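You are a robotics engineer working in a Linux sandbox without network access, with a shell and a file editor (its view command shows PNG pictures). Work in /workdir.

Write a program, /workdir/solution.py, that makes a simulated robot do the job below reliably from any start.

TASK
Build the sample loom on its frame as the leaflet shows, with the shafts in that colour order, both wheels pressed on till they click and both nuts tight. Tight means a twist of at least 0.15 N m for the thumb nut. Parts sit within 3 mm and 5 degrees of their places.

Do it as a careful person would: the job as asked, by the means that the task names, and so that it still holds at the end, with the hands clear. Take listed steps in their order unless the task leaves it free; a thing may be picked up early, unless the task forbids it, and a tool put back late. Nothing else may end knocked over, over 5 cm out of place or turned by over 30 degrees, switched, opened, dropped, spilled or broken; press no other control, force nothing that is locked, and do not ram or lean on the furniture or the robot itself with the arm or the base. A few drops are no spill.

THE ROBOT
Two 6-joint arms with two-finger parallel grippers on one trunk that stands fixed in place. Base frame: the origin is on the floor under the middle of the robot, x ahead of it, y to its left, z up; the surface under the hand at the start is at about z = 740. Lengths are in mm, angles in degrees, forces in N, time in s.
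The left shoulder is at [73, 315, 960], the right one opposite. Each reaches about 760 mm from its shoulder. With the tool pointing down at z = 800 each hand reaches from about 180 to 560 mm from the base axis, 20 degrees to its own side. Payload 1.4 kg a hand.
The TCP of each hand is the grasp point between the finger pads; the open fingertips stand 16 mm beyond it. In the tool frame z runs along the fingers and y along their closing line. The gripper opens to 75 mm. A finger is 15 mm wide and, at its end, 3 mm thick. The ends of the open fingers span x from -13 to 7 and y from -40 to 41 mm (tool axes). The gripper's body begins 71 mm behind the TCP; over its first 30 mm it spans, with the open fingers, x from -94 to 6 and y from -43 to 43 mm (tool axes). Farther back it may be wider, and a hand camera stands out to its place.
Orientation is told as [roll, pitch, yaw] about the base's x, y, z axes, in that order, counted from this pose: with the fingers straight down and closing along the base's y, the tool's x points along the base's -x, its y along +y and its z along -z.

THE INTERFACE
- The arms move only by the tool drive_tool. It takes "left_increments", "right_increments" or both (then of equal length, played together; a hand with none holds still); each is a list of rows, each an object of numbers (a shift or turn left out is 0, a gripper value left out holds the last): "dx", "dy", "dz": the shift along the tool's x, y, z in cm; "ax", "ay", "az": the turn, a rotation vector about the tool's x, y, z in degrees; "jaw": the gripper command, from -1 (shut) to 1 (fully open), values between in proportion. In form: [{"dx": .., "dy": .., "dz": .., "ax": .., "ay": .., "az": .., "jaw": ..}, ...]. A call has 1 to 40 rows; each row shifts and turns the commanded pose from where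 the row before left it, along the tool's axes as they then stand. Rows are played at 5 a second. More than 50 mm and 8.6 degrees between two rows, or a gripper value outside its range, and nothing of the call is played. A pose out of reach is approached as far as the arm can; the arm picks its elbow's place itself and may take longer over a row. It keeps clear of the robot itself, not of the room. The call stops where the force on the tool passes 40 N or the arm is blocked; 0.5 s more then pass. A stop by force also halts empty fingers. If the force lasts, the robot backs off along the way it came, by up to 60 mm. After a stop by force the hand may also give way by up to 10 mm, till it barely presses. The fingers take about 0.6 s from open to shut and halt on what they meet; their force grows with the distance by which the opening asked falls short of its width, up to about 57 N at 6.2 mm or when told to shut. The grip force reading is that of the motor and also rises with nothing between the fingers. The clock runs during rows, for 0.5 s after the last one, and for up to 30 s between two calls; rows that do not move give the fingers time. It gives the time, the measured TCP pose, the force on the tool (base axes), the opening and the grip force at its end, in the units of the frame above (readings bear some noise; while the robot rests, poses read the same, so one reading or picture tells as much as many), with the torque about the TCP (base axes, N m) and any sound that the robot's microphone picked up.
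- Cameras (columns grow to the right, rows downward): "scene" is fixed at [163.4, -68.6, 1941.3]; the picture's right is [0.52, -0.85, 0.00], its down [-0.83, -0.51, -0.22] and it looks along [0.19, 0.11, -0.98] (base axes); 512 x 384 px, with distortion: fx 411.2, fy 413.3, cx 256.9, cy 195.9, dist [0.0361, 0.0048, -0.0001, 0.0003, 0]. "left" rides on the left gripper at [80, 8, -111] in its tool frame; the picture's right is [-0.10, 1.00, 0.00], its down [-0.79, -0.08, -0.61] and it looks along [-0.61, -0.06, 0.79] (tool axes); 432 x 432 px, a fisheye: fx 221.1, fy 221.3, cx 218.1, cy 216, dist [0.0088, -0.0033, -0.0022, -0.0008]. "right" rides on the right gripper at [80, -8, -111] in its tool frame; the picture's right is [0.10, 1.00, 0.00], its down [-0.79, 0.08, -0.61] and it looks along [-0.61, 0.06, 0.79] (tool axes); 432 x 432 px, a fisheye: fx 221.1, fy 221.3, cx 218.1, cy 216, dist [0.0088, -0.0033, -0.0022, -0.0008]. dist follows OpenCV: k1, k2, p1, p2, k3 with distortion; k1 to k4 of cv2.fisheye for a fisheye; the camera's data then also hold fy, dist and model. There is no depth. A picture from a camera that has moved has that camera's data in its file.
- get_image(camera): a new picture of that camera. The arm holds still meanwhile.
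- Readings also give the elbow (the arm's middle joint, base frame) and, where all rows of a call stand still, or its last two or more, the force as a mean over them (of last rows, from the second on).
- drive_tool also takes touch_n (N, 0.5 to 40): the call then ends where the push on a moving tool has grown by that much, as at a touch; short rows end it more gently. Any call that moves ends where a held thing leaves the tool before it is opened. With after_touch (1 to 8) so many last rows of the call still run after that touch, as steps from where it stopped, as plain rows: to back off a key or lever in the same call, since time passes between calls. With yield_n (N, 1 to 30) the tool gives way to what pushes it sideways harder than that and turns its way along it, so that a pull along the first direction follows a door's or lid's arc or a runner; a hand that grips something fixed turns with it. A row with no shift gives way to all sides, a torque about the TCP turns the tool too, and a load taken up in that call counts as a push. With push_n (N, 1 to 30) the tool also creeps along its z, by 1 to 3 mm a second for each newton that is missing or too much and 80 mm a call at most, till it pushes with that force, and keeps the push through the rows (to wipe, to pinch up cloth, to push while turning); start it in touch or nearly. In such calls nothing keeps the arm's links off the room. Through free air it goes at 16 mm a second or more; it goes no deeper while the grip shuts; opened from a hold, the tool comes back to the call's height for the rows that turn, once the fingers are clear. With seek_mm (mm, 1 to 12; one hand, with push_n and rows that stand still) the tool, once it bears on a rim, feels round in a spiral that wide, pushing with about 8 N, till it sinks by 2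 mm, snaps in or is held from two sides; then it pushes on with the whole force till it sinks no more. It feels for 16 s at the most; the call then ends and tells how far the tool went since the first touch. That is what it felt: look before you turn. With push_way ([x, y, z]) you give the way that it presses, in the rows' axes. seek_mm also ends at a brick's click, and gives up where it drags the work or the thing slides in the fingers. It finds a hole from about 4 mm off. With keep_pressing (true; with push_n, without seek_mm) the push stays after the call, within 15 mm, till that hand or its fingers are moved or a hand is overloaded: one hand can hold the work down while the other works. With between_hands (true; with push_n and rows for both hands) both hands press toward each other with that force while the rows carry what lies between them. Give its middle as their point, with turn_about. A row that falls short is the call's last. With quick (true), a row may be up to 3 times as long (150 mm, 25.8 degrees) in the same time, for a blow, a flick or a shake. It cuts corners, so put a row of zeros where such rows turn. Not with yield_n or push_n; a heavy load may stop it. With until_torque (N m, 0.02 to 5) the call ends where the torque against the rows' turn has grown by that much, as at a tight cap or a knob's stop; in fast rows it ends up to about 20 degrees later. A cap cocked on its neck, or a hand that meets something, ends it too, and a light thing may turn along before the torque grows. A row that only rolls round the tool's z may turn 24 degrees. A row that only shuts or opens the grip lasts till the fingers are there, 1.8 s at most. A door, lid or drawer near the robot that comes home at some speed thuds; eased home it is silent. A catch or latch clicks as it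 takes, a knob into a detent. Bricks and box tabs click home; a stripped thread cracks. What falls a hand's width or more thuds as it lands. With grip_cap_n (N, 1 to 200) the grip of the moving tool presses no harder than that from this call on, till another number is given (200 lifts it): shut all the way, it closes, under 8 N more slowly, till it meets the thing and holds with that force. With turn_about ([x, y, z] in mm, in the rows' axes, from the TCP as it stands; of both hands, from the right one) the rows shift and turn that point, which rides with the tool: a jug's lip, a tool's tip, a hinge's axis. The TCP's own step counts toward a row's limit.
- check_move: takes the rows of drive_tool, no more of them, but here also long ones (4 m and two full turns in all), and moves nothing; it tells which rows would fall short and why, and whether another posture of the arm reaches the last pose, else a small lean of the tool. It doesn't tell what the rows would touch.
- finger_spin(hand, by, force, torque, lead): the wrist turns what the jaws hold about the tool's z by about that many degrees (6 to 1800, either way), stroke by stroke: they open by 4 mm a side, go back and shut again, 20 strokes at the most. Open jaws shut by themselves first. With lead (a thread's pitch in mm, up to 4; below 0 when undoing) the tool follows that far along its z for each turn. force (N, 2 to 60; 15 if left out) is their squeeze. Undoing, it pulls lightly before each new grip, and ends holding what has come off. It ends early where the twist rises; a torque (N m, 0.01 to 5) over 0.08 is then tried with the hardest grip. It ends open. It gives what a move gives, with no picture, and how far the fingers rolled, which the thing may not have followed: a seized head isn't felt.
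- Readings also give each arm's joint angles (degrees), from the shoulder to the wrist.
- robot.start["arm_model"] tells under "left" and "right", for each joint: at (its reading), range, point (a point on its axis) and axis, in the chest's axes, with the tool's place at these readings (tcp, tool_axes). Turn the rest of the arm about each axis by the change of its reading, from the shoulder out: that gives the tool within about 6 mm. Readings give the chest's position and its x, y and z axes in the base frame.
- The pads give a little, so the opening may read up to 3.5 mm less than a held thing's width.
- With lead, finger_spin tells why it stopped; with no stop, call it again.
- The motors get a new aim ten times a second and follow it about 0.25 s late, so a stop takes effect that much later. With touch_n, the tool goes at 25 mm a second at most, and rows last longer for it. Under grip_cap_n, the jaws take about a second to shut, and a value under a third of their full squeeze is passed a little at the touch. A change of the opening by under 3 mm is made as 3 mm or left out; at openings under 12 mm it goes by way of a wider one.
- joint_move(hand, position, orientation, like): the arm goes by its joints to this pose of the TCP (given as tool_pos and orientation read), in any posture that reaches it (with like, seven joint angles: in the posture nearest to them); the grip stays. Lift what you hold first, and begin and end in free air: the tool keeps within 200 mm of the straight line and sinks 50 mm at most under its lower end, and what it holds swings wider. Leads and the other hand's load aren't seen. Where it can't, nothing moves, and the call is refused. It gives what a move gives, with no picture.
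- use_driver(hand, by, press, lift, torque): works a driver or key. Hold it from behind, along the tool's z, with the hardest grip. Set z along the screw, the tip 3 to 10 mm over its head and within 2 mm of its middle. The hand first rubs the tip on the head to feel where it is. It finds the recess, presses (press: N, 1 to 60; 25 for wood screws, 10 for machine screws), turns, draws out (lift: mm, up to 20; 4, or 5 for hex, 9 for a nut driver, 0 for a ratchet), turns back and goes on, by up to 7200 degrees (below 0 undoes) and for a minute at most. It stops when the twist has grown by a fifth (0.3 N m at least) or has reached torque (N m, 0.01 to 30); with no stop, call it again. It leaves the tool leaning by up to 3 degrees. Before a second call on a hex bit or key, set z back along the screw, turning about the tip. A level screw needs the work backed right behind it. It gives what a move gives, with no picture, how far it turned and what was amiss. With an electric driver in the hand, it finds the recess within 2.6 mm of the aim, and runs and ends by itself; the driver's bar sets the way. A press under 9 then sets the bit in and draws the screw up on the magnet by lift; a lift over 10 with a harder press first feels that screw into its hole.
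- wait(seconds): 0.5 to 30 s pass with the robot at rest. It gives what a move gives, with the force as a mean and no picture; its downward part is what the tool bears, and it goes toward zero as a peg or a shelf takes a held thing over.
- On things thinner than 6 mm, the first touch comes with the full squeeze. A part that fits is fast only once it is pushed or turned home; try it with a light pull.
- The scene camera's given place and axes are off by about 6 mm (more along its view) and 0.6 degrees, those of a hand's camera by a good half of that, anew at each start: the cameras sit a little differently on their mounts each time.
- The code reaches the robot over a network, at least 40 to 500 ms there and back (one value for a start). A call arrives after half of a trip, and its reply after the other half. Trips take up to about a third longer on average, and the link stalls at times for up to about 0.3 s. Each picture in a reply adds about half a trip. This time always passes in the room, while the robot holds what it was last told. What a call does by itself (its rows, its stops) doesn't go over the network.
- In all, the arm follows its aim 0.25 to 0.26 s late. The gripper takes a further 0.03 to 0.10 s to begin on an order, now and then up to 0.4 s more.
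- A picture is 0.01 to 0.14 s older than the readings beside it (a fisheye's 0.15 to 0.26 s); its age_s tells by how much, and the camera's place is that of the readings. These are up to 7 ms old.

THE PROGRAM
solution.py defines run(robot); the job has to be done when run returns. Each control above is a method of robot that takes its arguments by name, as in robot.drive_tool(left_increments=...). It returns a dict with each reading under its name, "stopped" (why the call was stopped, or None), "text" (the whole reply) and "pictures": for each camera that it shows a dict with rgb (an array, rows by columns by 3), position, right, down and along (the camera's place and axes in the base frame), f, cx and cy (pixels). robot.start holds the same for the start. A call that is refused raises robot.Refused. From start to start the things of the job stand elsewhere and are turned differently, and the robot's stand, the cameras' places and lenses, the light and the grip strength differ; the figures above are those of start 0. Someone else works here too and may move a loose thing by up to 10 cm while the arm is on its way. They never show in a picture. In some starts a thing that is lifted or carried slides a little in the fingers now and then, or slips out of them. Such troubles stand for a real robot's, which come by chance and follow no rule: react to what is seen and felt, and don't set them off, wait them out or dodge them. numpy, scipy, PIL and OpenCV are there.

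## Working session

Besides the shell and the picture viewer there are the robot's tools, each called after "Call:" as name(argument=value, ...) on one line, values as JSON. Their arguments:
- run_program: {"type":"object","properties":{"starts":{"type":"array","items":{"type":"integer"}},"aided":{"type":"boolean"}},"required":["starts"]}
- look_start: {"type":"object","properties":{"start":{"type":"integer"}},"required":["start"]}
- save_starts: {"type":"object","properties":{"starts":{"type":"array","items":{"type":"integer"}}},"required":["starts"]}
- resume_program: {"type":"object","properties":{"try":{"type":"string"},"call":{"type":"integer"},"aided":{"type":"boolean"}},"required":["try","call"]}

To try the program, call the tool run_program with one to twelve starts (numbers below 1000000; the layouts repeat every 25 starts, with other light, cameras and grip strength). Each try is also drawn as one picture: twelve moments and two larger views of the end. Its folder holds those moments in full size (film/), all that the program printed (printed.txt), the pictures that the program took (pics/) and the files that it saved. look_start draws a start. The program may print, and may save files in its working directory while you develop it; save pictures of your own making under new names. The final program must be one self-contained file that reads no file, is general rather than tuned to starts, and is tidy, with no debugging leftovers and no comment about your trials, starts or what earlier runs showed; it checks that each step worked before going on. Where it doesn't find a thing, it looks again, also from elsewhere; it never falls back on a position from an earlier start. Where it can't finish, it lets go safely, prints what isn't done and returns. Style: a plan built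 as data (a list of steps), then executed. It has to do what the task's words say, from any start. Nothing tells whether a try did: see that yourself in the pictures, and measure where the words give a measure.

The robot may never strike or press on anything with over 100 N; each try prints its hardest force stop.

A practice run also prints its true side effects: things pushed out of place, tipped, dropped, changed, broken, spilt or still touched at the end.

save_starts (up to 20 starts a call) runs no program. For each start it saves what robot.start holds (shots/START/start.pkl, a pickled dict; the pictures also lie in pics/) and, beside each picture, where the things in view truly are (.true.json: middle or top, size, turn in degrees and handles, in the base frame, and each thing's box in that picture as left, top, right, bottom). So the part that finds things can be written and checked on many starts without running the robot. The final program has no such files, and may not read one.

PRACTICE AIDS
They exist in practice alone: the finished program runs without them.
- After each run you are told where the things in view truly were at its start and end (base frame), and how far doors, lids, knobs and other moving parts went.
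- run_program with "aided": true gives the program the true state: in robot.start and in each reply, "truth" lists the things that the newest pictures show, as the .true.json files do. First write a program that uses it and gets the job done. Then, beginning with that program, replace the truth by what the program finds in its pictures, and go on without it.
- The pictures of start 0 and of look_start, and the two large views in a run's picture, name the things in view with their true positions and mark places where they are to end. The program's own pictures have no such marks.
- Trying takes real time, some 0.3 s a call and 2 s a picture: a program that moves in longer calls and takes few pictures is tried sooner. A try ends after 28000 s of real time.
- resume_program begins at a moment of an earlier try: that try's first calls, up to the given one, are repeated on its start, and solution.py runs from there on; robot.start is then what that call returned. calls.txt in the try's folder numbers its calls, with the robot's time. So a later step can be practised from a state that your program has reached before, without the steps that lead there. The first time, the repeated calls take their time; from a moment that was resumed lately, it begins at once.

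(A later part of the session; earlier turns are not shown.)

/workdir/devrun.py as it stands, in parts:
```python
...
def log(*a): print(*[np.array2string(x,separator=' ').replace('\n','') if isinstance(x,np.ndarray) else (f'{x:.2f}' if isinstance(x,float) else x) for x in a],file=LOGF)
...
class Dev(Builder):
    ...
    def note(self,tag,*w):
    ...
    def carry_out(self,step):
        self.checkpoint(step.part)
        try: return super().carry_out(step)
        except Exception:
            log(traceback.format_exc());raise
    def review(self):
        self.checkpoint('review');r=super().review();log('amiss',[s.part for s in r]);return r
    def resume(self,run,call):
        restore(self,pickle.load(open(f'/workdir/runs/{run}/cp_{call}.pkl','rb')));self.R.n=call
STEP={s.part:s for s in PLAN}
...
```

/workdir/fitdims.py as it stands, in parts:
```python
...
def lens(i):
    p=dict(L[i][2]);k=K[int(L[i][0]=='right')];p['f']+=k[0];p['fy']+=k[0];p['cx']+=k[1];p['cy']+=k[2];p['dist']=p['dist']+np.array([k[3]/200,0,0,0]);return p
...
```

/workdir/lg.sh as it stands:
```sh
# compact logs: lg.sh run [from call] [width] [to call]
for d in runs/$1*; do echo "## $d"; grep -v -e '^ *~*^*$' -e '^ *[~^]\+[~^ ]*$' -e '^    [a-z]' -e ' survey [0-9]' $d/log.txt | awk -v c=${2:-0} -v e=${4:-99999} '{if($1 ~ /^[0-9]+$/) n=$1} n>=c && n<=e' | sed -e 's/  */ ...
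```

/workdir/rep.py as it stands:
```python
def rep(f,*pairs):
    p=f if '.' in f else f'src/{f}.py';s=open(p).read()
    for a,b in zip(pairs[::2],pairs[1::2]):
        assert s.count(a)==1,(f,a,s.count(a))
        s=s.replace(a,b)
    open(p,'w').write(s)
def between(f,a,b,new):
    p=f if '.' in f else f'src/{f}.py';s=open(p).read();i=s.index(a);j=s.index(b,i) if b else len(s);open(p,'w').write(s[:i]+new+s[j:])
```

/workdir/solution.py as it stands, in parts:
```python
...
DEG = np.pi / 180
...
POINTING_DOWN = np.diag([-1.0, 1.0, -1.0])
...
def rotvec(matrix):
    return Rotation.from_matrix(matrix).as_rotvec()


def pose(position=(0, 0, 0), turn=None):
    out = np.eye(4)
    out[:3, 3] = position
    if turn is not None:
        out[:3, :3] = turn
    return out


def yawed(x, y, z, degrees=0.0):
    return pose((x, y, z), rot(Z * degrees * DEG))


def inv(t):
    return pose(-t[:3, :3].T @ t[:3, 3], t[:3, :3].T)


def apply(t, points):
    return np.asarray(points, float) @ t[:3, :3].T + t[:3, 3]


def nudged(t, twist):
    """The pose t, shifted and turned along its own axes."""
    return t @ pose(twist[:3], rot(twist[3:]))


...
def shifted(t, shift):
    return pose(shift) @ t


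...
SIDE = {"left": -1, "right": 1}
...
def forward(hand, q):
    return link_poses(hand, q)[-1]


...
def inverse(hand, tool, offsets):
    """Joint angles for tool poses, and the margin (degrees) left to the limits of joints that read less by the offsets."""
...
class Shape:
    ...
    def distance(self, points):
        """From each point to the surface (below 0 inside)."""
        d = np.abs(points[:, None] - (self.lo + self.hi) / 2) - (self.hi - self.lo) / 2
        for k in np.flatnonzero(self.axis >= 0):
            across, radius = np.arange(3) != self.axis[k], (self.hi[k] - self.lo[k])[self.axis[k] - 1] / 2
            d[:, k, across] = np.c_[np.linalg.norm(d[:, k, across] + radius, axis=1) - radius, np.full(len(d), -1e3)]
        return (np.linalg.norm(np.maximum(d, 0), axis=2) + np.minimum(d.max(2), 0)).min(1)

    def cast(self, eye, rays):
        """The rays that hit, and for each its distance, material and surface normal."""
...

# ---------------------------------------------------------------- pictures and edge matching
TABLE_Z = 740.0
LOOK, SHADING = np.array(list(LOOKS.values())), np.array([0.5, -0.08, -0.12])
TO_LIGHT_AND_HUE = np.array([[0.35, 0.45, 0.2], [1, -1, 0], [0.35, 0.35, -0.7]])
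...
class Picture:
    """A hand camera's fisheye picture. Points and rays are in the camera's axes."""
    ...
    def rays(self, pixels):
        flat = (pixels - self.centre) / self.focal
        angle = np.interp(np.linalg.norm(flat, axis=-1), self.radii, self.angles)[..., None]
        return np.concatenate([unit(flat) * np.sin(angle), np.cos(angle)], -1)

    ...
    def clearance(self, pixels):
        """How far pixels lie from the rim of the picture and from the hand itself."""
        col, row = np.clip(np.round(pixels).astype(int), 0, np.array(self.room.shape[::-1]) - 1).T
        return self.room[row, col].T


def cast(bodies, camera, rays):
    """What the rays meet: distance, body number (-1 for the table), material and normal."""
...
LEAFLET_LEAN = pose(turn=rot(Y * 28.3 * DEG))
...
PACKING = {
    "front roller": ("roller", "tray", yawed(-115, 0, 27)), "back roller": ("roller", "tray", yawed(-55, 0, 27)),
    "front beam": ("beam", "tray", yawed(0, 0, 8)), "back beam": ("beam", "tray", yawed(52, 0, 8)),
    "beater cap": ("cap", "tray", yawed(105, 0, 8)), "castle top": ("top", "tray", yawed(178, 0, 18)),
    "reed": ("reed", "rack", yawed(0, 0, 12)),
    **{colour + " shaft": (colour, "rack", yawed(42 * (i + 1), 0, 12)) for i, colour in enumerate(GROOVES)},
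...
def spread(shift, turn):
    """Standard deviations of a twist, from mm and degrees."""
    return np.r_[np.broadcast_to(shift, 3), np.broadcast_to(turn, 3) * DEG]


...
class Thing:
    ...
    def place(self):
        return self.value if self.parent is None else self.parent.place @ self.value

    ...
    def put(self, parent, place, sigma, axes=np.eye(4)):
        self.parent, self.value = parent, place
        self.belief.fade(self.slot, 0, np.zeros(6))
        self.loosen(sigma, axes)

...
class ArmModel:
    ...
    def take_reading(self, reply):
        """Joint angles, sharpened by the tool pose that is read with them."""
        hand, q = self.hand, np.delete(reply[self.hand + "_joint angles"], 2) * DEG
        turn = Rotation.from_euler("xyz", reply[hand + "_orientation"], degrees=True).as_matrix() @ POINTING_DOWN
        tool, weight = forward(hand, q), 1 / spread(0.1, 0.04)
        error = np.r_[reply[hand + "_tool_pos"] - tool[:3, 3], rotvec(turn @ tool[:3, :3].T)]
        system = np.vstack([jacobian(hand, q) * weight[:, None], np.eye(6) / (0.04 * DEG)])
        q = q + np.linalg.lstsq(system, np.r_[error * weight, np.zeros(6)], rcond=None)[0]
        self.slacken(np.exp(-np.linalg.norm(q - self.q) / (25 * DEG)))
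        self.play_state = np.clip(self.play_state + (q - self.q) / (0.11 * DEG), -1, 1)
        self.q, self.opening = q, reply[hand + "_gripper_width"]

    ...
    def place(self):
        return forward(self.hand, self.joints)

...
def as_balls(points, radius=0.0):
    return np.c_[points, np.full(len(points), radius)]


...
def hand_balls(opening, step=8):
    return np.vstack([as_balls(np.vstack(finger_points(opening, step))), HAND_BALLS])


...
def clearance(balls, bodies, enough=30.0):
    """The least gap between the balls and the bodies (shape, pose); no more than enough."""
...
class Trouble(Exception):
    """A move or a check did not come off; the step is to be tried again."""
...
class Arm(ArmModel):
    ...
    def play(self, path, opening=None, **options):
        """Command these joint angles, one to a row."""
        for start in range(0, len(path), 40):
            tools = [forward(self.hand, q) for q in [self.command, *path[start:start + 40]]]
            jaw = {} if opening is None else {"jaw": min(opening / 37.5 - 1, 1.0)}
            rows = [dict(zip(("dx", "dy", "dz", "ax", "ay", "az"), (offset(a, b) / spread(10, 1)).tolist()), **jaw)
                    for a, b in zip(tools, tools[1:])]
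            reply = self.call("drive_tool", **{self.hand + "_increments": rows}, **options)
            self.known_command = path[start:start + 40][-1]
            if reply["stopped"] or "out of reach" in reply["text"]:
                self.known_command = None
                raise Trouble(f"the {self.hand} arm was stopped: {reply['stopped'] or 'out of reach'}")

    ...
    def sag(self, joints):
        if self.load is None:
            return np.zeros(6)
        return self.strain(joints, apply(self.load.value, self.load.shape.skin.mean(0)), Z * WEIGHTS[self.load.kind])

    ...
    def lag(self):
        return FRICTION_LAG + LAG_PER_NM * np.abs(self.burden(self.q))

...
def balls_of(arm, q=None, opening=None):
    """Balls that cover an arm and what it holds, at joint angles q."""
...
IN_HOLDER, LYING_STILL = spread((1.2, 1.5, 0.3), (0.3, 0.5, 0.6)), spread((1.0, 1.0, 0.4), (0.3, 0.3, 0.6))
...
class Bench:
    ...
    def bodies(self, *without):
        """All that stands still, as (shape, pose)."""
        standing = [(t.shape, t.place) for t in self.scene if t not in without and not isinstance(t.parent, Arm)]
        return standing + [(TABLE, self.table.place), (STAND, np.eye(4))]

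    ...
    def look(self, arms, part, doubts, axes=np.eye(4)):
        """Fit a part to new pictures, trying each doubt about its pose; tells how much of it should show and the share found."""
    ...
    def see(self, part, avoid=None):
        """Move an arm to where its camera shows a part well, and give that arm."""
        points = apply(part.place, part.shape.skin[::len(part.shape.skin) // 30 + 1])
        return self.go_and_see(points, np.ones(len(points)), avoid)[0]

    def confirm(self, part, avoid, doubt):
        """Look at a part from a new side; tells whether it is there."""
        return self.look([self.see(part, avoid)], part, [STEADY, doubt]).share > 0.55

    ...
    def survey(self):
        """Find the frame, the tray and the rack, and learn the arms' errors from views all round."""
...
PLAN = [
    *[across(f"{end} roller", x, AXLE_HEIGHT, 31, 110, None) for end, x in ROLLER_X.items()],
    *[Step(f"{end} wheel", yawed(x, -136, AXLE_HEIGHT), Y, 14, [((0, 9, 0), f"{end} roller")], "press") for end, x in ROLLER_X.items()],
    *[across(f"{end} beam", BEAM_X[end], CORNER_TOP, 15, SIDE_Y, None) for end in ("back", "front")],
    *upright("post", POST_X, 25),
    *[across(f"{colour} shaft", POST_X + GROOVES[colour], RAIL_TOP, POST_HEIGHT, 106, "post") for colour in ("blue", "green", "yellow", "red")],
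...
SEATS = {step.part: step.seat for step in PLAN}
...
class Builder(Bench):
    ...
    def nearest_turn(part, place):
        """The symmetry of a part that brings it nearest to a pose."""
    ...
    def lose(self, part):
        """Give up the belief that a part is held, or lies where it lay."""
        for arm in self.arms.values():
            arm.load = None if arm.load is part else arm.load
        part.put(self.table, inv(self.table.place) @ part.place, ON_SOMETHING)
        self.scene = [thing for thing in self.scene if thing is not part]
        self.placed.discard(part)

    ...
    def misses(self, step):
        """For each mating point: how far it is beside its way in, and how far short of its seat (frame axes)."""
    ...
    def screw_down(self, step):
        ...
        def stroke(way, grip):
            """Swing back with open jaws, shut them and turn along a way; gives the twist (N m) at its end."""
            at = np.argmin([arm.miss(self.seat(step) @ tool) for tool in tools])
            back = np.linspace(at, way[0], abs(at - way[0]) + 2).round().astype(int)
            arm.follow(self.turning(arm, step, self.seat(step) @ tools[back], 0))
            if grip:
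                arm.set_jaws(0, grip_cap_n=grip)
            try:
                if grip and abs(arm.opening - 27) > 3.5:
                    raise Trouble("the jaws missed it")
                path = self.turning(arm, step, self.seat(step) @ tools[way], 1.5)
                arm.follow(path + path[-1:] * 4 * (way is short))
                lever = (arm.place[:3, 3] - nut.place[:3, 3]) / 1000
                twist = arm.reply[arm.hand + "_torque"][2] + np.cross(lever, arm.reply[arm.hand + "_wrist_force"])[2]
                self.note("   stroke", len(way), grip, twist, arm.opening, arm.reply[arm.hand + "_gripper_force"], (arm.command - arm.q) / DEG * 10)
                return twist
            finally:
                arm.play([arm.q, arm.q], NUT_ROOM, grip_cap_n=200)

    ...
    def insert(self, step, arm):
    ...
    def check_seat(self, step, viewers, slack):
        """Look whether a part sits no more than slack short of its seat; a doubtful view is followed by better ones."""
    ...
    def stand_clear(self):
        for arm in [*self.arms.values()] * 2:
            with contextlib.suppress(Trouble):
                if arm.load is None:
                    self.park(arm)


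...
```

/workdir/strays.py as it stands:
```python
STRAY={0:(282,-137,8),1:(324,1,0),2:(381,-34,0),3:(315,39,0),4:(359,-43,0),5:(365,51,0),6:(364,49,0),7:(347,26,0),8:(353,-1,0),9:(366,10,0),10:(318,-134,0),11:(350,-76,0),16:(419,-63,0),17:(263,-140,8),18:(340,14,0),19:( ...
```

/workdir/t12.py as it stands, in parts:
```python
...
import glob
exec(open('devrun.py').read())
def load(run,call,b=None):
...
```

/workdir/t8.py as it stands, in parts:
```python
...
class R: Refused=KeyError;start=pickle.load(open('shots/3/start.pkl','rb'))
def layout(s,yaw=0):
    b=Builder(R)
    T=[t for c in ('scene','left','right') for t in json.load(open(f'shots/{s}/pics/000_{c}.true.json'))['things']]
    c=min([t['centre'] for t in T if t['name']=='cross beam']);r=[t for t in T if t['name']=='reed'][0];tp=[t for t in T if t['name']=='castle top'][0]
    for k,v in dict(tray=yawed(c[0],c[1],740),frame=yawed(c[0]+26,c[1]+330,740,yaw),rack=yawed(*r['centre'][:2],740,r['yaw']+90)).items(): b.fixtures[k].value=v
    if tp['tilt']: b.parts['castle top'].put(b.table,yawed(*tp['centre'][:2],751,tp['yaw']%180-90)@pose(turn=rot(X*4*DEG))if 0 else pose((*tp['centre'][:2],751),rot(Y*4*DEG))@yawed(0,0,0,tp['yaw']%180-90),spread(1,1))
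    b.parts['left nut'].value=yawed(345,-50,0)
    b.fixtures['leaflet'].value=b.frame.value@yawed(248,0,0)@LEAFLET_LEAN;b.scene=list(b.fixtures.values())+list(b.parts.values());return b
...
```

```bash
        held, before, about, down = part.value, self.belief.save(), pose((-2, 0, 6)), unit(-arm.place[2, :3] * (1, 0, 1))
        best, fingers = (need, before), [hand_balls(max(round(arm.opening) + extra, 0), 4) for extra in (8, -3)]
        for slide, angle in itertools.product(range(0, 71, 10), range(-90, 91, 12)):
            place = about @ pose(turn=rot(Y * angle * DEG)) @ inv(about) @ shifted(held, down * slide)
            wide, narrow = (clearance(balls, [(part.shape, place)], 5) for balls in fingers)
            if wide > -1 and narrow < 2:
                part.put(arm, place, np.zeros(6))
                part.loosen(SLID_FAR, inv(place))
                fit = track(self.belief, picture, arm.camera, self.scene, [part])
                best = max(best, (fit.share * fit.seen / (fit.seen + 5), self.belief.save()), key=lambda option: option[0])
                self.belief.restore(before)
        self.belief.restore(best[1])
        self.note("in hand?", best[0], offset(held, part.value) / spread(1, 1))
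        return best[0] > need

    def close_on(self, part, hold, **options):
        """From in front of a part: look, go in and shut the jaws on it. Gives the tool's pose on the part."""
        arm, grasp, viewers = hold.arm, hold.grasp, [hold.arm]

        def tool_at(distance):
            return backed(part.place @ grasp.tool, distance, grasp.back)

        def check(first):
            doubts, axes = resting_doubts(part, 4, 3)
            fit = self.look(viewers, part, [doubts[0] if first else STEADY, doubts[1]], axes)
            if fit.seen > 12 and fit.share < ABSENT + 0.05 and part not in self.vouched and not isinstance(part.parent, Arm):
                raise Trouble("it is not where it was")
            return fit.seen

        if check(True) < 15 and arm.other.load is None:
            self.watch(arm.other, part, [part.shape.bounds.mean(0)], [tool_at(0), shifted(tool_at(0), Z * 2 * LIFT)])
            viewers.append(arm.other)
            check(False)
        if min(clearance(balls_of(arm, q), self.bodies(part)) for q in arm.reach([tool_at(24), tool_at(0)])) < 0.3:
            raise Trouble("there is too little room round it")
        arm.stroke(tool_at(grasp.run), tool_at(24), 0.7)
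        check(False)
        if arm.miss(tool_at(24)) > 4:
            arm.stroke(tool_at(grasp.run), tool_at(24), 0.7)
        for allowed in (2.6, 3.5, 4.5) if part.kind == "nut" else (3.5, 3.5, 4.5):
            arm.stroke(tool_at(min(grasp.run, 38)), tool_at(0))
            miss = offset(tool_at(0), arm.place)
            self.note("closing", miss / spread(1, 1), arm.trim / DEG)
            if np.linalg.norm(miss[:3] * (1, 1, 0.7)) < allowed:
                arm.set_jaws(0, **options)
                return nudged(grasp.tool, miss * (1, 0, 1, 0, 1, 0))
            arm.glide(backed(arm.place, 30, grasp.back))
            arm.stroke(tool_at(grasp.run), tool_at(24), 0.7)
        raise Trouble("the jaws did not get round it")

    def come_to(self, part, hold):
        self.move(hold.arm, backed(part.place @ hold.grasp.tool, hold.grasp.run, hold.grasp.back), min(hold.grasp.width + hold.grasp.room, 75))

    @staticmethod
    def attach(part, hold, tool):
        part.put(hold.arm, inv(tool), IN_JAWS, tool)
        hold.arm.load, hold.arm.grasp = part, hold.grasp

    def pick(self, part, hold, up):
        """Take a part and draw it clear, along a direction."""
        arm, self.lay[part] = hold.arm, inv(self.table.place) @ part.place
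        self.park(arm.other)
        self.come_to(part, hold)
        tool = self.close_on(part, hold)
        self.check_grip(arm, hold.grasp)
        self.attach(part, hold, tool)
        skin = apply(part.place, part.shape.skin)
        rise = next((h for h in np.arange(LIFT, 180, 10) if clearance(as_balls(skin + up * h), self.bodies(), 7) > 6), LIFT)
        arm.glide(shifted(arm.place, up * rise))
        self.look_held(arm)

    def pass_over(self, part, giver, taker):
        place = meeting_place(giver, taker, part.shape, self.bodies())
        if place is None:
            raise Trouble("found no place to pass it from hand to hand")
        self.park(taker.arm)
        self.move(giver.arm, place @ giver.grasp.tool)
        self.look_held(giver.arm)
        self.come_to(part, taker)
        self.look_held(giver.arm, taker.arm)
        tool = self.close_on(part, taker)
        self.check_grip(taker.arm, taker.grasp)
        try:
            self.open_jaws(giver.arm)
        finally:
            self.attach(part, taker, tool)
        giver.arm.glide(backed(giver.arm.place, max(BACK_OFF, giver.grasp.depth + 20)))
        self.look_held(taker.arm, giver.arm)

    def make_way(self, part):
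        """Draw the rack toward the robot as far as it takes to get at a part that lies behind it."""
        rack, grasps, costs = self.fixtures["rack"], grasps_on(part.kind, part.shape), []
        stands = rack.value
        for pull in RACK_PULLS:
            rack.value = shifted(stands, -X * pull)
            free = clearance(as_balls(apply(rack.place, rack.shape.skin)), [(STAND, np.eye(4)), (self.frame.shape, self.frame.place)]) > 6
            holds = [hold for access in self.picking(part, part.place, grasps) for hold in access.holds(1)] if free or not pull else []
            costs.append(min([hold.cost for hold in holds], default=np.inf) + (2.5 + pull / 40) * (pull > 0))
        rack.value = stands
        if np.argmin(costs):
            self.rack_stood = stands if self.rack_stood is None else self.rack_stood
            self.slide_rack(-X * (RACK_PULLS[np.argmin(costs)] + 3))

    def slide_rack(self, shift):
        rack = self.fixtures["rack"]
        others = self.bodies(rack, *(thing for thing in self.scene if thing.parent is rack))

        def hindrance(arm, q):
            tool = shifted(forward(arm.hand, q), shift)
            ends, margins = arm.solve(np.array([tool, backed(tool)]))
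            return 12 / margins.min() if margins.min() > 4 and min(clearance(balls_of(arm, end), others) for end in ends) > 8 else np.inf

        holds = [hold for arm in self.arms.values() for hold in Access(
            arm, "rack", rack.place, self.varied(grasps_on("rack", rack.shape)), lambda *way: picking_stops(*way)[:3], self.bodies(),
            functools.partial(hindrance, arm)).holds(2)]
        if not holds:
            raise Trouble("found no way to slide the rack")
        _, arm, _ = hold = min(holds, key=lambda hold: hold.cost)
        self.vouched.add(rack)
        self.park(arm.other)
        self.come_to(rack, hold)
        self.close_on(rack, hold)
        self.check_grip(arm, hold.grasp)
        start, goal = arm.place, shifted(arm.place, shift)
        try:
            for lead in (0, 0.7, 1.0):
                short = (goal - arm.place)[:3, 3] * (1, 1, 0)
                if np.linalg.norm(short) > 7:
                    goal_with_lead = shifted(goal, lead * short.clip(-20, 20))
                    arm.glide(goal_with_lead, 3.0)
            arm.relax()
        finally:
            rack.value = shifted(rack.value, (arm.place - start)[:3, 3] * (1, 1, 0))
        self.open_jaws(arm, rack)
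        self.look([arm], rack, [PUSHED, ON_TABLE])
        self.withdraw(arm)
        self.note("slid", shift, offset(self.rack_stood, rack.value) / spread(1, 1))

    def put_rack_back(self):
        """Return the rack to where it stood if it was drawn far from there."""
        for _ in range(3 * (self.rack_stood is not None)):
            shift = (self.rack_stood - self.fixtures["rack"].value)[:3, 3] * (1, 1, 0)
            if np.linalg.norm(shift) > OUT_OF_PLACE:
                self.slide_rack(shift)

    def free_places(self, arm):
        """Places on the table or in the tray, beside the loom, where an arm can lay down what it holds; each with its tool pose."""
        part, bodies, grasp = arm.load, self.bodies(), arm.grasp._replace(tool=inv(arm.load.value))
        stances, area = stances_of(part, [Z] if part.kind == "nut" else resting_ups(part)), self.frame.value[:2, 3] + WORK_AREA
        for height, _ in itertools.product((-4.5, 8, 30), range(1500)):
            spot = self.rng.uniform(*area)
            floor = 300 - cast(bodies, self.table.place @ pose((*spot, TABLE_Z + 300)), -Z[None])[0][0]
            place = self.table.place @ shifted(stances[self.rng.integers(len(stances))], (*spot, floor + height))
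            skin = apply(place, part.shape.skin)
            if floor < 10 and ((skin[:, :2] > area[0]) & (skin[:, :2] < area[1])).all() and all(
                    clearance(as_balls(skin + shift), bodies, 1) > 0.3 for shift in (15 * X, -15 * X, 15 * Y, -15 * Y)):
                cost, turn = Access(arm, part.kind, place, [grasp], picking_stops, bodies).best(0)
                if np.isfinite(cost):
                    yield shifted(place @ turn, -Z * (height + 6)), place @ turn @ grasp.tool

    def set_down(self, arm, step=None):
        """Lay down what a hand holds; with a step, where it can best be taken from again for that."""
        part, places = arm.load, list(itertools.islice(self.free_places(arm), 25 if step else 1))
        if not places:
            raise Trouble("found no place to lay it down")
        if step:
            grasps = grasps_on(part.kind, part.shape)
            placing = [self.access(other, step, grasps) for other in self.arms.values()]
            places.sort(key=lambda option: sum(hold.cost - 1000 for hold in direct_holds(self.picking(part, option[0], grasps), placing)))
        place, tool = places[0]
        self.park(arm.other)
        self.move(arm, shifted(tool, Z * LIFT))
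        arm.stroke(shifted(tool, Z * LIFT), shifted(tool, Z * 20), 0.7)
        arm.stroke(shifted(tool, Z * 35), tool)
        self.lay[part] = inv(self.table.place) @ shifted(place, (arm.place - tool)[:3, 3] * (1, 1, 0))
        self.lose(part)
        self.open_jaws(arm)
        arm.glide(backed(arm.place, BACK_OFF, arm.grasp.back))

    def fetch(self, step):
        """Get the part into the hand that will fit it."""
        part = self.parts[step.part]
        for _ in range(7):
            if part not in self.scene:
                self.find_again(part)
            if part.kind == "nut" and part.parent is self.table:
                self.make_way(part)
            chain = self.chain(step)
            self.note("chain", chain)
            if not isinstance(part.parent, Arm):
                self.pick(part, chain[0], -self.way_home(step) if part.parent is self.frame else self.table.place[:3, 2])
            elif not chain:
                self.set_down(part.parent, step)
            elif len(chain) == 1:
                return chain[0].arm
            else:
                self.pass_over(part, *chain[:2])
        raise Trouble("could not get a hold on it that suits its place")

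    def line_up(self, step, arm):
        """Bring the held part in front of its seat, with the other hand's camera on it; gives its tool pose by height."""
        part, helper = arm.load, arm.other
        turn = self.access(arm, step).best(0)[1]

        def tool_at(height):
            """For that height, or for the nearest lower one if that is beyond the arm."""
            tools = np.array([self.seat(step, h) @ turn @ inv(part.value) for h in (height, *np.arange(height - 3, step.depth + 6, -3))])
            return tools[np.argmax(arm.solve(tools)[1] > 1.5)]

        self.park(helper)
        self.move(arm, tool_at(np.linalg.norm(self.hover(step)) + 10))
        self.look_held(arm)
        arm.glide(tool_at(step.depth + 8))
        way = [tool_at(step.depth + 29), tool_at(step.depth / 2), tool_at(0), backed(tool_at(0), 40, arm.grasp.back)]
        self.watch(helper, part, [point for point, _ in step.mates], way)
        return tool_at

''')
rep('build','''    def hover(self, step):
        """From the seat back to where the part is lined up (room axes)."""
        clear = 62 if step.part == "castle top" else step.depth + 16
        return -self.frame.place[:3, :3] @ step.way * clear
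''','''    def way_home(self, step):
        return self.frame.place[:3, :3] @ step.way

    def hover(self, step):
        """From the seat back to where the part is lined up (room axes)."""
        return -self.way_home(step) * (62 if step.part == "castle top" else step.depth + 16)
''',
'''        way = self.frame.place[:3, :3] @ step.way
        led -=''','''        way = self.way_home(step)
        led -=''',
'np.cross(self.frame.place[:3, :3] @ step.way, rng.normal(size=3))','np.cross(self.way_home(step), self.rng.normal(size=3))',
'def enter(self, step, arm, tool_at, rng):','def enter(self, step, arm, tool_at):',
'points.mean(0)), self.frame.place[:3, :3] @ step.way','points.mean(0)), self.way_home(step)',
'stride, stalls, seen = np.clip(7 * arm.softness(point, way), 14, 50), 0, False','stride, stalls = np.clip(7 * arm.softness(point, way), 14, 50), 0',
'''                    goal_with_lead = shifted(goal, lead * short.clip(-20, 20))
                    arm.glide(goal_with_lead, 3.0)
''','''                    arm.glide(shifted(goal, lead * short.clip(-20, 20)), 3.0)
''')
between('build','    def off_seat','    def access','')
between('build','    def start_thread','    def longest_sweep','''    def press_down(self, step, arm, tool_at):
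        """Press a nut down its stud as far as the thread; tells whether it is far enough on to stay."""
        self.work_in(step, arm, tool_at, 3.0, 0.5)
        self.gauge(step, arm)
        return self.height(step) < step.depth - 3

    def start_thread(self, step, arm, tool_at):
        self.park(arm.other)
        seat, tool = self.seat(step), tool_at(self.height(step))
        tools = self.sweep(arm, step, np.array([seat @ yawed(0, 0, 0, -a) @ inv(seat) @ tool for a in range(0, 100, 5)]))
        if len(tools) > 2:
            arm.follow(self.turning(arm, step, tools, 3.0))

''')
rep('build','''        for arm, grasp in itertools.product(self.arms.values(), grasps_on("nut", self.parts[step.part].shape)):
            if grasp.cost < 0.9 and grasp.family[1] == 0:
                tools = rings @ grasp.tool
                reached, above = (arm.solve(shifted(tools, Z * height))[1] > 6 for height in (0, 35))
                options += [(np.cumprod(reached[k:k + 22]).sum() - 5 * grasp.cost, 5 * grasp.cost, arm, tools[k:k + 22])
                            for k in range(360 // SWEEP_STEP) if above[k]]
        best = 3, None, None
''','''        for arm, grasp in itertools.product(self.arms.values(), map(nut_grasp, range(-56, 57, 4))):
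            tools = rings @ grasp.tool
            reached, above = (arm.solve(shifted(tools, Z * height))[1] > 6 for height in (0, 35))
            options += [(np.cumprod(reached[k:k + 22]).sum() - 4 * grasp.cost, 4 * grasp.cost, arm, tools[k:k + 22])
                        for k in range(360 // SWEEP_STEP) if above[k]]
        best = 0, None, None
''',
'''                return twist
            finally:
''','''                return twist
            except Slip:
                return np.nan
            finally:
''',
'''            if fit.seen > 12 and fit.share < 0.35:
                self.lose(nut)
                raise Trouble("it is not on its stud")
''','''            if fit.seen > 12 and fit.share < ABSENT and nut not in self.vouched:
                raise Trouble("it is not on its stud")
''',
'''        idle, firm = stroke(short, 0), 46
        for count in range(45):
            resists = stroke(whole, 20) > idle + 0.1
            if resists or count % 4 == 3:
                still_there()
            if self.height(step) < (2.8 if resists else 1.3):
''','''        idle, firm, resisted = stroke(short, 0), 46, 0
        for count in range(int(12 * 360 / SWEEP_STEP / len(whole))):
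            resisted = resisted + 1 if stroke(whole, 20) > idle + 0.1 else 0
            if resisted or count % 4 == 3:
                arm.refresh()
                still_there()
            if resisted > 5:
                break
            if self.height(step) < (2.4 + 0.4 * resisted if resisted else 1.3):
''')
between('build','    def insert(self','    def press_on','''    def insert(self, step, arm):
        """Bring the held part into its seat, or a nut onto its thread."""
        tool_at = self.line_up(step, arm)
        for _ in range(2):
            if self.enter(step, arm, tool_at):
                if step.finish != "screw" and self.send_home(step, arm, tool_at):
                    return
                if step.finish == "screw" and self.press_down(step, arm, tool_at):
                    with contextlib.suppress(Trouble):
                        self.start_thread(step, arm, tool_at)
                    return
                arm.relax()
                arm.glide(tool_at(step.depth + 12), 4.0)
        raise Trouble("it would not go in")

''')
rep('build','picking_stops(*way)[:2], self.bodies(),\n                functools.partial(off_rail','picking_stops(*way)[:3], self.bodies(),\n                functools.partial(off_rail',
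'''            self.move(arm, backed(wheel.place @ grasp.tool), grasp.width + JAW_ROOM)
''','''            self.come_to(wheel, hold)
''')
between('build','    def check_seat','','''    def check_seat(self, step, viewers, slack):
        """Look whether a part sits no more than slack short of its seat; a doubtful view is followed by better ones."""
        part, shares, avoid = self.parts[step.part], [], None
        for _ in range(3):
            viewers = viewers or [self.see(part, avoid)]
            fit = self.look(viewers, part, [spread(0.5, 0.3), spread(3, 2)])
            aside, heights = self.misses(step)
            self.note("seated?", aside, heights, fit.seen, fit.share)
            if fit.seen > 12 and fit.share > 0.45 and heights.max() < slack and np.abs(aside).max() < 5:
                return self.vouched.add(part)
            shares, avoid, viewers = shares + [fit.share], viewers[0].camera.place[:3, 3], None
        self.placed.discard(part)
        if max(shares) < ABSENT + 0.05:
            self.lose(part)
        raise Trouble("it does not sit in its place")

    def leave(self, step, arm, place=None):
        """Let go of a part that is in its seat."""
        part = arm.load
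        with contextlib.suppress(Trouble):
            arm.relax()
        part.put(self.frame, inv(self.frame.place) @ (part.place if place is None else place), LYING_STILL)
        self.placed.add(part)
        self.vouched.discard(part)
        self.open_jaws(arm, part)
        self.withdraw(arm)

    def attempt(self, step, again):
        """One try at a step, from whatever state its part is in."""
        part, viewers = self.parts[step.part], None
        if part not in self.placed:
            if again and part in self.scene and not isinstance(part.parent, Arm):
                (self.vouched.add if self.confirm(part) else self.lose)(part)
            arm = self.fetch(step)
            self.insert(step, arm)
            self.leave(step, arm)
            viewers = [arm, arm.other]
        if step.finish != "screw" or not viewers:
            self.check_seat(step, viewers, {"press": 9, "screw": step.depth - 1}.get(step.finish, 2.6))
        if step.finish == "screw":
            return self.screw_down(step)
        part.put(self.frame, step.seat @ inv(self.nearest_turn(part, self.frame.place @ step.seat)), SEATED)
        if step.finish == "press":
            self.press_on(step)

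    def within(self, step, aside, height):
        """Whether a part is no farther than this beside its way in and short of its seat."""
        return np.abs(self.misses(step)[0]).max() < aside and -9 < self.height(step) < height

    def check_load(self, step, arm):
        """Shut the jaws again and find out what has become of the part that they held."""
        part = arm.load
        with contextlib.suppress(Trouble):
            arm.set_jaws(0, grip_cap_n=200)
        if self.grips(arm, arm.grasp):
            self.look_held(arm)
        elif self.within(step, 5, step.depth - 2):
            seat = self.seat(step, self.height(step) if step.finish else 0)
            self.leave(step, arm, seat @ inv(self.nearest_turn(part, seat)))
        elif arm.opening > 2.5 and self.find_in_hand(arm, PRESENT):
            arm.grasp = arm.grasp._replace(width=arm.opening + 1, cost=INSECURE)
        else:
            self.lose(part)
            self.open_jaws(arm)

    def recover(self, step, regrasp):
        """After trouble: see what the hands still hold, draw empty hands back, and draw a held part back from its seat."""
        for arm in sorted(self.arms.values(), key=lambda arm: arm.load is not None):
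            with contextlib.suppress(Trouble):
                if arm.load is not None:
                    self.check_load(step, arm)
                elif clearance(balls_of(arm, None, 0), self.bodies() + self.loads()) < 14:
                    self.open_jaws(arm)
            with contextlib.suppress(Trouble):
                if arm.load is None:
                    self.withdraw(arm)
                    continue
                arm.grasp = arm.grasp._replace(cost=INSECURE) if regrasp else arm.grasp
                if self.within(step, 25, step.depth + 8):
                    arm.relax()
                    arm.glide(shifted(arm.place, -self.way_home(step) * (step.depth + 12 - self.height(step))), 4.0)

    def persist(self, step, action):
        """Try an action till it comes off or seems hopeless; gives what went wrong in the end, or None."""
        reasons = []
        while len(reasons) < ATTEMPTS and all(reasons.count(reason) < REPEATS for reason in reasons):
            self.scatter = min(0.7 * len(reasons), 2.0)
            try:
                return action(bool(reasons))
            except (Trouble, np.linalg.LinAlgError) as trouble:
                self.note("TROUBLE", str(trouble))
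                reasons.append(str(trouble))
                self.recover(step, regrasp=reasons.count(reasons[-1]) > 1 and not isinstance(trouble, Slip))
        return reasons[-1]

    def carry_out(self, step):
        """Do a step of the plan; gives what went wrong, or None."""
        self.sounds.clear()
        reason = self.persist(step, functools.partial(self.attempt, step))
        for arm in self.arms.values():
            if arm.load is not None:
                self.persist(step, lambda again: arm.load and self.set_down(arm))
        if self.persist(step, lambda again: self.put_rack_back()):
            print("The rack is not back where it stood.")
            self.rack_stood = None
        return reason

    def review(self):
        """Look over the loom from several sides; gives the steps whose parts no longer sit in their places."""
        steps, doubtful, amiss = [step for step in PLAN if self.parts[step.part] in self.placed], {}, []
        points = np.array([apply(self.parts[step.part].place, self.parts[step.part].shape.bounds.mean(0)) for step in steps])
        weights = np.ones(len(steps))
        for _ in range(3):
            with contextlib.suppress(Trouble):
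                arm, shown = self.go_and_see(points, weights)
                weights *= 1 - 0.9 * shown
                picture, = self.snap(arm)
                for thing, fit in self.orient(arm, picture).each.items():
                    if fit.seen > 12:
                        doubtful[thing] = doubtful.get(thing, True) and fit.share < 0.45
        for step in steps:
            if doubtful.get(self.parts[step.part], False):
                with contextlib.suppress(Trouble):
                    self.check_seat(step, None, 3.5)
                amiss += [step] * (self.parts[step.part] not in self.placed)
        return amiss

    def stand_clear(self):
        for arm in [*self.arms.values()] * 2:
            with contextlib.suppress(Trouble):
                if arm.load is None:
                    self.park(arm)
''')
between('plan','def direct_hold(','def hands_fit','''def direct_holds(pickings, placings):
    """The best hold with which one of the arms can both take a part and fit it, in a list; an empty list if there is none."""
    found = []
    for picking, placing in zip(pickings, placings):
        bounds = picking.bound + placing.bound + 3 * np.array([grasp.cost for grasp in picking.grasps])
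        for number in np.argsort(bounds):
            if bounds[number] >= (found[0].cost if found else np.inf):
                break
            if np.isfinite(placing.best(number)[0]) and np.isfinite(picking.best(number)[0]):
                hold = picking.hold(number, 3)
                found = [min(found + [hold._replace(cost=hold.cost + placing.best(number)[0])], key=lambda h: h.cost)]
    return found


''')
open('src/main.py','w').write('''from build import *


def run(robot):
    builder, undone = Builder(robot), {step.part: "not begun" for step in PLAN}
    try:
        builder.survey()
        for step in PLAN:
            undone[step.part] = builder.carry_out(step)
            if undone[step.part]:
                break
        else:
            for step in builder.review():
                built_in = step.finish or any(mate == step.part for other in PLAN for _, mate in other.mates)
                undone[step.part] = "it may not sit in its place" if built_in else builder.carry_out(step)
    except Trouble as trouble:
        print("Stopped:", trouble)
    builder.stand_clear()
    for part, reason in undone.items():
        if reason:
            print(f"Not done: {part} ({reason})")
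    if not any(undone.values()):
        print("The loom is built.")
''')
EOF
PYTHONPATH=. python3 /tmp/e.py; python3 t8.py "[(1,0),(7,0)]" | cut -c1-200
```

```text
start 1 [482. -50.]
   front roller r c=2.7 p=[-0. -3.  5.] z=[ 0.  0. -1.] | 1
   back roller r c=1.7 p=[-0. -3.  5.] z=[ 0.  0. -1.] | 1
   front wheel r c=15.4 p=[ -3. -12.  10.] z=[ 0.2  0.5 -0.8] | 16
   back wheel r c=5.9 p=[ -0. -11.   6.] z=[ 0.   0.6 -0.8] | 3
   back beam r c=4.2 p=[ 0. 42. 19.] z=[ 0.  0. -1.] | l c=2.3 p=[-5.  2.  9.] z=[1. 0. 0.] | 5
   front beam r c=5.5 p=[ 0. -2. 19.] z=[ 0.  0. -1.] | 1
   left post l c=2.5 p=[ -5.   0. 132.] z=[ 0.6  0.  -0.8] | 2
   right post l c=1.0 p=[  1.   0. 128.] z=[-0.6  0.  -0.8] | r c=1.6 p=[-34.   0.  87.] z=[ 0.9  0.  -0.3] | l c=2.8 p=[ 40.   0. 129.] z=[-0.9  0.  -0.3] | 1
   blue shaft l c=2.1 p=[  0. 102.  92.] z=[ 0.  0. -1.] | r c=1.1 p=[  1. -66. 173.] z=[ 1.   0.  -0.2] | 2
   green shaft l c=5.4 p=[  0. 101.  56.] z=[ 0.  -0.3 -0.9] | r c=1.1 p=[  0. -22. 173.] z=[ 0.9  0.  -0.3] | 2
   yellow shaft l c=3.9 p=[  0. 102.  56.] z=[ 0.  -0.5 -0.9] | r c=1.1 p=[  0.  22. 173.] z=[ 0.9  0.  -0.3] | 2
   red shaft l c=2.5 p=[ -0.  66. 173.] z=[ 0.9  0.  -0.5] | 1
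   castle top r c=5.4 p=[  -5. -108.    7.] z=[ 0.8  0.  -0.6] | 2
   right nut r c=9.7 p=[-7. -2. 21.] z=[ 0.8  0.2 -0.6] | 1
   left nut l c=6.1 p=[-9.  0. 20.] z=[ 0.6  0.  -0.8] | 0
   left beater arm l c=1.0 p=[-5.  0. 83.] z=[ 0.8  0.  -0.6] | 1
   right beater arm l c=1.3 p=[-0.  0. 79.] z=[-0.9  0.  -0.3] | 0
   reed l c=1.1 p=[ 0. 42. 86.] z=[ 0.  -0.5 -0.9] | r c=7.7 p=[  0. -81.  95.] z=[ 0.   0.3 -0.9] | 3
   beater cap r c=14.6 p=[ 0. 62. 19.] z=[ 0.  0. -1.] | 4
start 7 [ 432. -150.]
   front roller r c=3.4 p=[0. 2. 5.] z=[ 0.  0. -1.] | 1
   back roller r c=1.9 p=[0. 2. 5.] z=[ 0.  0. -1.] | 0
   front wheel r c=3.0 p=[-0. -1.  4.] z=[ 0.   0.3 -0.9] | l c=0.5 p=[  3.   0. -18.] z=[-0.2  0.   1. ] | r c=3.0 p=[ 1. -0.  5.] z=[-0.3  0.  -1. ] | 20
   back wheel r c=13.6 p=[ -0. -12.  10.] z=[ 0.   0.5 -0.9] | 11
   back beam r c=4.3 p=[  0. -42.  19.] z=[ 0.  0. -1.] | l c=3.4 p=[-4. -3.  9.] z=[1.  0.2 0. ] | 3
   front beam r c=5.5 p=[ 0.  2. 19.] z=[ 0.  0. -1.] | 1
   left post l c=2.5 p=[ -1.   0. 128.] z=[ 0.6  0.  -0.8] | 2
   right post r c=4.2 p=[  5.   0. 131.] z=[-0.8  0.  -0.6] | 0
   blue shaft r c=2.9 p=[ -1. -66. 173.] z=[ 0.8  0.  -0.6] | 1
   green shaft r c=3.5 p=[ -1. -22. 173.] z=[ 0.8  0.  -0.6] | 1
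   yellow shaft r c=1.4 p=[   0. -102.   91.] z=[ 0.   0.5 -0.9] | l c=1.4 p=[  1.  22. 174.] z=[1. 0. 0.] | 2
   red shaft r c=0.8 p=[  0. -47.  91.] z=[ 0.   0.5 -0.9] | l c=1.3 p=[  1.  66. 173.] z=[ 1.   0.  -0.2] | 2
   castle top r c=5.5 p=[  -5. -108.    7.] z=[ 0.8  0.  -0.6] | 2
   right nut r c=7.6 p=[-7.  0. 23.] z=[ 0.4  0.  -0.9] | 1
   left nut l c=5.6 p=[-9.  0. 20.] z=[ 0.6  0.  -0.8] | 0
   left beater arm l c=1.1 p=[-1.  0. 80.] z=[ 0.6  0.  -0.8] | 1
   right beater arm r c=3.0 p=[ 0.  0. 79.] z=[-0.9  0.  -0.5] | 0
   reed r c=6.5 p=[ 0. -6. 95.] z=[ 0.   0.3 -0.9] | 1
   beater cap r c=10.0 p=[ 0. -2. 19.] z=[ 0.  0. -1.] | 4
```

```bash
cd /workdir; cat > /tmp/e.py <<'EOF'
from rep import *
between('build','    def check_seat','    def leave','''    def check_seat(self, step, viewers, slack):
        """Look whether a part sits no more than slack short of its seat; a doubtful view is followed by others."""
        part, sightings, avoid = self.parts[step.part], [], None
        for _ in range(3):
            viewers = viewers or [self.see(part, avoid)]
            fit = self.look(viewers, part, [spread(0.5, 0.3), spread(3, 2)])
            aside, heights = self.misses(step)
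            self.note("seated?", aside, heights, fit.seen, fit.share)
            if fit.seen > 12 and fit.share > 0.45 and heights.max() < slack and np.abs(aside).max() < 5:
                return self.vouched.add(part)
            sightings += [fit.share > 0.45] * int(fit.seen > 12)
            avoid, viewers = viewers[0].camera.place[:3, 3], None
        if len(sightings) > 1:
            self.placed.discard(part)
            if not any(sightings):
                self.lose(part)
            raise Trouble("it does not sit in its place")

''')
rep('build','''                (self.vouched.add if self.confirm(part) else self.lose)(part)
''','''                self.vouched.add(part)
                if not self.confirm(part):
                    self.lose(part)
''',
'''            if part.kind == "nut" and part.parent is self.table:''','''            if part.kind == "nut" and part.parent is self.table and part.value[2, 3] < TABLE_Z + 4:''')
EOF
PYTHONPATH=. python3 /tmp/e.py
cat > mkbuild.py <<'EOF'
import sys,re
out=[];final=sys.argv[-1]=='main'
for i,f in enumerate(sys.argv[1:]):
    s=open(f if '/' in f or f.endswith('.py') else f'src/{f}.py').read()
    s=re.sub(r'^from \w+ import \*\n','',s,flags=re.M)
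    if final:
        s=re.sub(r'^(.*#dev| *self\.note\(.*)\n','',s,flags=re.M).replace('#final ','')
    out.append(s.strip('\n'))
open('solution.py','w').write('\n\n\n'.join(out)+'\n')
EOF
cat > mock.py <<'EOF'
"""Kinematic stand-in for the robot, to exercise the program's logic offline."""
import sys; sys.path.insert(0,'/workdir')
from t8 import *
from strays import STRAY
class Mock:
    class Refused(Exception): pass
    def __init__(s,lay,done=0,slips=None,moves=None):
        s.w=w=layout(lay);s.start=dict(R.start);s.t=0;s.slips=dict(slips or {});s.moves=dict(moves or {});s.heard='';s.turns={}
        w.fixtures['leaflet'].value=w.frame.value@yawed(248,-40,0)@LEAFLET_LEAN
        n=w.parts['left nut'];n.value=pose(STRAY.get(lay,(350,-50,0)))
        if n.value[2,3]<4:n.put(w.table,n.place,spread(1,1))
        for st in PLAN[:done]: w.parts[st.part].put(w.frame,st.seat,spread(1,1))
        s.cmd={h:forward(h,a.q) for h,a in w.arms.items()};s.jaw=dict(left=75.,right=75.);s.held=dict(left=None,right=None);s.carried=0;s.twist=0;s.threads={}
        s.names={t:k for k,t in w.parts.items()};s.lens=R.start['pictures']
        p=Picture(s.lens['left']);g=np.stack(np.meshgrid(*[np.arange(0.25,432,1.5)]*2),-1);s.rays={h:Picture(s.lens[h]).rays(g).reshape(-1,3) for h in SIDE}
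    def reply(s,stopped=None):
        r=dict(time_s=s.t,stopped=stopped,text=s.heard,pictures={});s.heard=''
        for h,a in s.w.arms.items():
            t=forward(h,a.q);r.update({h+'_tool_pos':t[:3,3],h+'_orientation':Rotation.from_matrix(t[:3,:3]@POINTING_DOWN).as_euler('xyz',degrees=True),h+'_joint angles':np.insert(a.q/DEG,2,0),h+'_gripper_width':a.opening,h+'_gripper_force':0.,h+'_torque':[0,0,s.twist],h+'_wrist_force':[0,0,0]})
        return r
    def go(s,h):
        a=s.w.arms[h];q,m=inverse(h,s.cmd[h],np.zeros(6))
        if m<-1: s.heard+='out of reach\n'
        t=s.held[h];before=a.place;a.load=t if t in s.names and t.parent is a else None
        d=q-a.sag(a.joints)-a.q;a.q=a.q+np.sign(d)*np.maximum(np.abs(d)-a.lag(),0);s.twist=0
        if t is None: return
        if t.kind=='rack': t.value=shifted(t.value,(a.place-before)[:3,3]*(1,1,0))
        elif t in s.threads:
            s.threads[t]=max(0,s.threads[t]+rotvec(a.place[:3,:3]@before[:3,:3].T)[2]/2/np.pi*3);t.value=shifted(SEATS[s.names[t]],Z*s.threads[t]);s.twist=0.008*s.cap*(s.threads[t]==0)
        elif t.parent is a:
            s.carried+=np.linalg.norm((a.place-before)[:3,3]);k=s.names[t]
            if s.slips.get(k) and s.carried>s.slips[k][0]:
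                s.slips[k]=s.slips[k][1:];s.drop(h);s.cmd[h]=forward(h,a.q);return 'stopped in row 1: the held thing left the tool'
    def drop(s,h):
        t,w=s.held[h],s.w;s.held[h]=None
        if t is None or t.parent is not w.arms[h]: return
        if s.held[w.arms[h].other.hand] is t: o=w.arms[h].other;t.parent,t.value=o,inv(o.place)@t.place;return
        st=STEP[s.names[t]];p=t.place;t.parent,t.value=w.table,p;aside,hh=w.misses(st)
        if np.abs(aside).max()<5 and -12<hh.max()<st.depth:
            z=6 if st.finish else 0;t.parent,t.value=w.frame,shifted(st.seat,-st.way*z)@inv(w.nearest_turn(t,w.frame.place@st.seat))
            if st.finish=='screw': s.threads[t]=6
            return
        B=w.bodies(t)
        while clearance(as_balls(apply(t.place,t.shape.skin)),B,2)>0.3 and t.value[2,3]>700: t.value=shifted(t.value,-Z*0.5)
        log('   MOCK dropped',s.names[t],t.place[:3,3])
    def grip(s,h,target):
        a=s.w.arms[h]
        if target>a.opening+0.5:
            if s.held[h] is not None: s.drop(h)
            a.opening=target
        elif s.held[h] is None and target<a.opening-0.5:
            P=np.array([(x,y,z) for x in(-9,-4,0,5) for z in range(-20,17,3) for y in np.arange(-a.opening/2,a.opening/2,0.5)]);hit={}
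            for t in s.w.scene:
                L=apply(inv(t.place)@a.place,P)
                if (np.maximum(t.shape.bounds[0]-L,L-t.shape.bounds[1]).max(1)<0).any():
                    y=P[t.shape.distance(L)<0,1]
                    if len(y): hit[t]=y
            y=np.concatenate(list(hit.values())) if hit else np.zeros(1);a.opening=max(target,np.ptp(y)-0.5)
            if hit and a.opening>target:
                wh=[t for t in hit if t.kind=='wheel' and t.parent is s.w.frame];t=max(hit,key=lambda t:len(hit[t]))
                if wh and len(hit)>1: wh[0].value=SEATS[s.names[wh[0]]];s.heard+='heard: snap\n';return
                s.held[h]=t
                if t in s.names and t not in s.threads and not isinstance(t.parent,Arm): t.parent,t.value=a,shifted(inv(a.place)@t.place,-Y*(y.max()+y.min())/2);s.carried=0
    cap=200
    def drive_tool(s,grip_cap_n=None,**k):
        (key,rows),=k.items();h=key.split('_')[0];s.cap=min(grip_cap_n or s.cap,57);assert 1<=len(rows)<=40
        for r in rows:
            v=np.array([r[c] for c in('dx','dy','dz','ax','ay','az')])*spread(10,1)
            if not(np.linalg.norm(v[:3])<=50 and np.linalg.norm(v[3:])<=8.6*DEG and -1<=r.get('jaw',0)<=1): raise s.Refused(str(r))
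        for r in rows:
            s.cmd[h]=nudged(s.cmd[h],np.array([r[c] for c in('dx','dy','dz','ax','ay','az')])*spread(10,1));s.t+=0.2;stop=s.go(h)
            if stop: return s.reply(stop)
            if 'jaw' in r: s.grip(h,(r['jaw']+1)*37.5)
        a=s.w.arms[h];c=clearance(balls_of(a)[:len(hand_balls(round(a.opening)))],s.w.bodies(s.held[h]))
        if c<-1.5 and not s.heard and s.held[h] is None: log('   MOCK touch',h,float(c))
        for n in list(s.moves):
            t=s.w.parts[n]
            if np.linalg.norm(t.place[:3,3]-a.place[:3,3])<110 and a.opening<70: t.parent,t.value=s.w.table,shifted(t.place,s.moves.pop(n))
        s.t+=0.8;return s.reply()
    def joint_move(s,hand,position,orientation,like):
        s.cmd[hand]=pose(position,Rotation.from_euler('xyz',orientation,degrees=True).as_matrix()@POINTING_DOWN);s.go(hand);s.t+=1;return s.reply()
    def wait(s,seconds): s.t+=seconds+0.5;return s.reply()
    def get_image(s,camera):
        _,_,m,n=cast([(t.shape,t.place) for t in s.w.scene],s.w.arms[camera].camera.place,s.rays[camera])
        c=np.exp((LOOK[m]+SHADING*(n[:,2:]-1)+np.array([.1,0,0])*n[:,:1])@np.linalg.inv(TO_LIGHT_AND_HUE.T))-12
        im=cv2.resize(c.clip(0,255).astype(np.uint8).reshape(288,288,3),(432,432),interpolation=cv2.INTER_CUBIC)
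        return dict(text='',pictures={camera:dict(s.lens[camera],rgb=im)})
import os,shutil
name,lay,first,last=sys.argv[1],*map(int,sys.argv[2:5]);opt=eval(sys.argv[5]) if len(sys.argv)>5 else {}
src=open('devrun.py').read();shutil.rmtree(f'runs/m_{name}',ignore_errors=True);os.makedirs(f'runs/m_{name}');m=Mock(lay,first,**opt);os.chdir(f'runs/m_{name}')
exec(src)
b=Dev(m);w=m.w
if first==0: b.survey()
else:
    for A,B in zip(b.belief.members,w.belief.members):
        if isinstance(A,Thing) and A.kind not in('camera','table'):
            A.put(b.belief.members[w.belief.members.index(B.parent)],B.value,spread(1,.3))
            if A.kind!='nut' or B.parent is w.frame: b.scene.append(A)
    b.parts['left nut'].put(b.fixtures['rack'],PACKING['left nut'][2],IN_HOLDER) if first<15 else 0
    b.placed={b.parts[st.part] for st in PLAN[:first]}
    for h,a in b.arms.items(): a.lens=m.lens[h]
for st in PLAN[first:last]: log('RESULT',st.part,b.carry_out(st),'true',*w.misses(st))
if last==len(PLAN): b.review()
b.stand_clear();log('END rack',w.fixtures['rack'].value[:3,3])
EOF
(OMP_NUM_THREADS=1 OPENBLAS_NUM_THREADS=1 timeout 500 python3 mock.py a 11 13 15 2>&1 | tail -5 &
OMP_NUM_THREADS=1 OPENBLAS_NUM_THREADS=1 timeout 500 python3 mock.py b 7 4 7 "dict(slips={'back beam':[30],'left post':[12]},moves={'front beam':(-50,20,0)})" 2>&1 | tail -5; wait); sh lg.sh m_a 0 130 | grep -v -e " look " -e stroke | head -70
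```

```text
                                                     ~~~~~~~~~~~^^^^
  File "<string>", line 54, in carry_out
  File "<string>", line 52, in checkpoint
  File "<string>", line 18, in state_of
AttributeError: 'Dev' object has no attribute 'rack_pulled'
                                                     ~~~~~~~~~~~^^^^
  File "<string>", line 54, in carry_out
  File "<string>", line 52, in checkpoint
  File "<string>", line 18, in state_of
AttributeError: 'Dev' object has no attribute 'rack_pulled'
## runs/m_a
```

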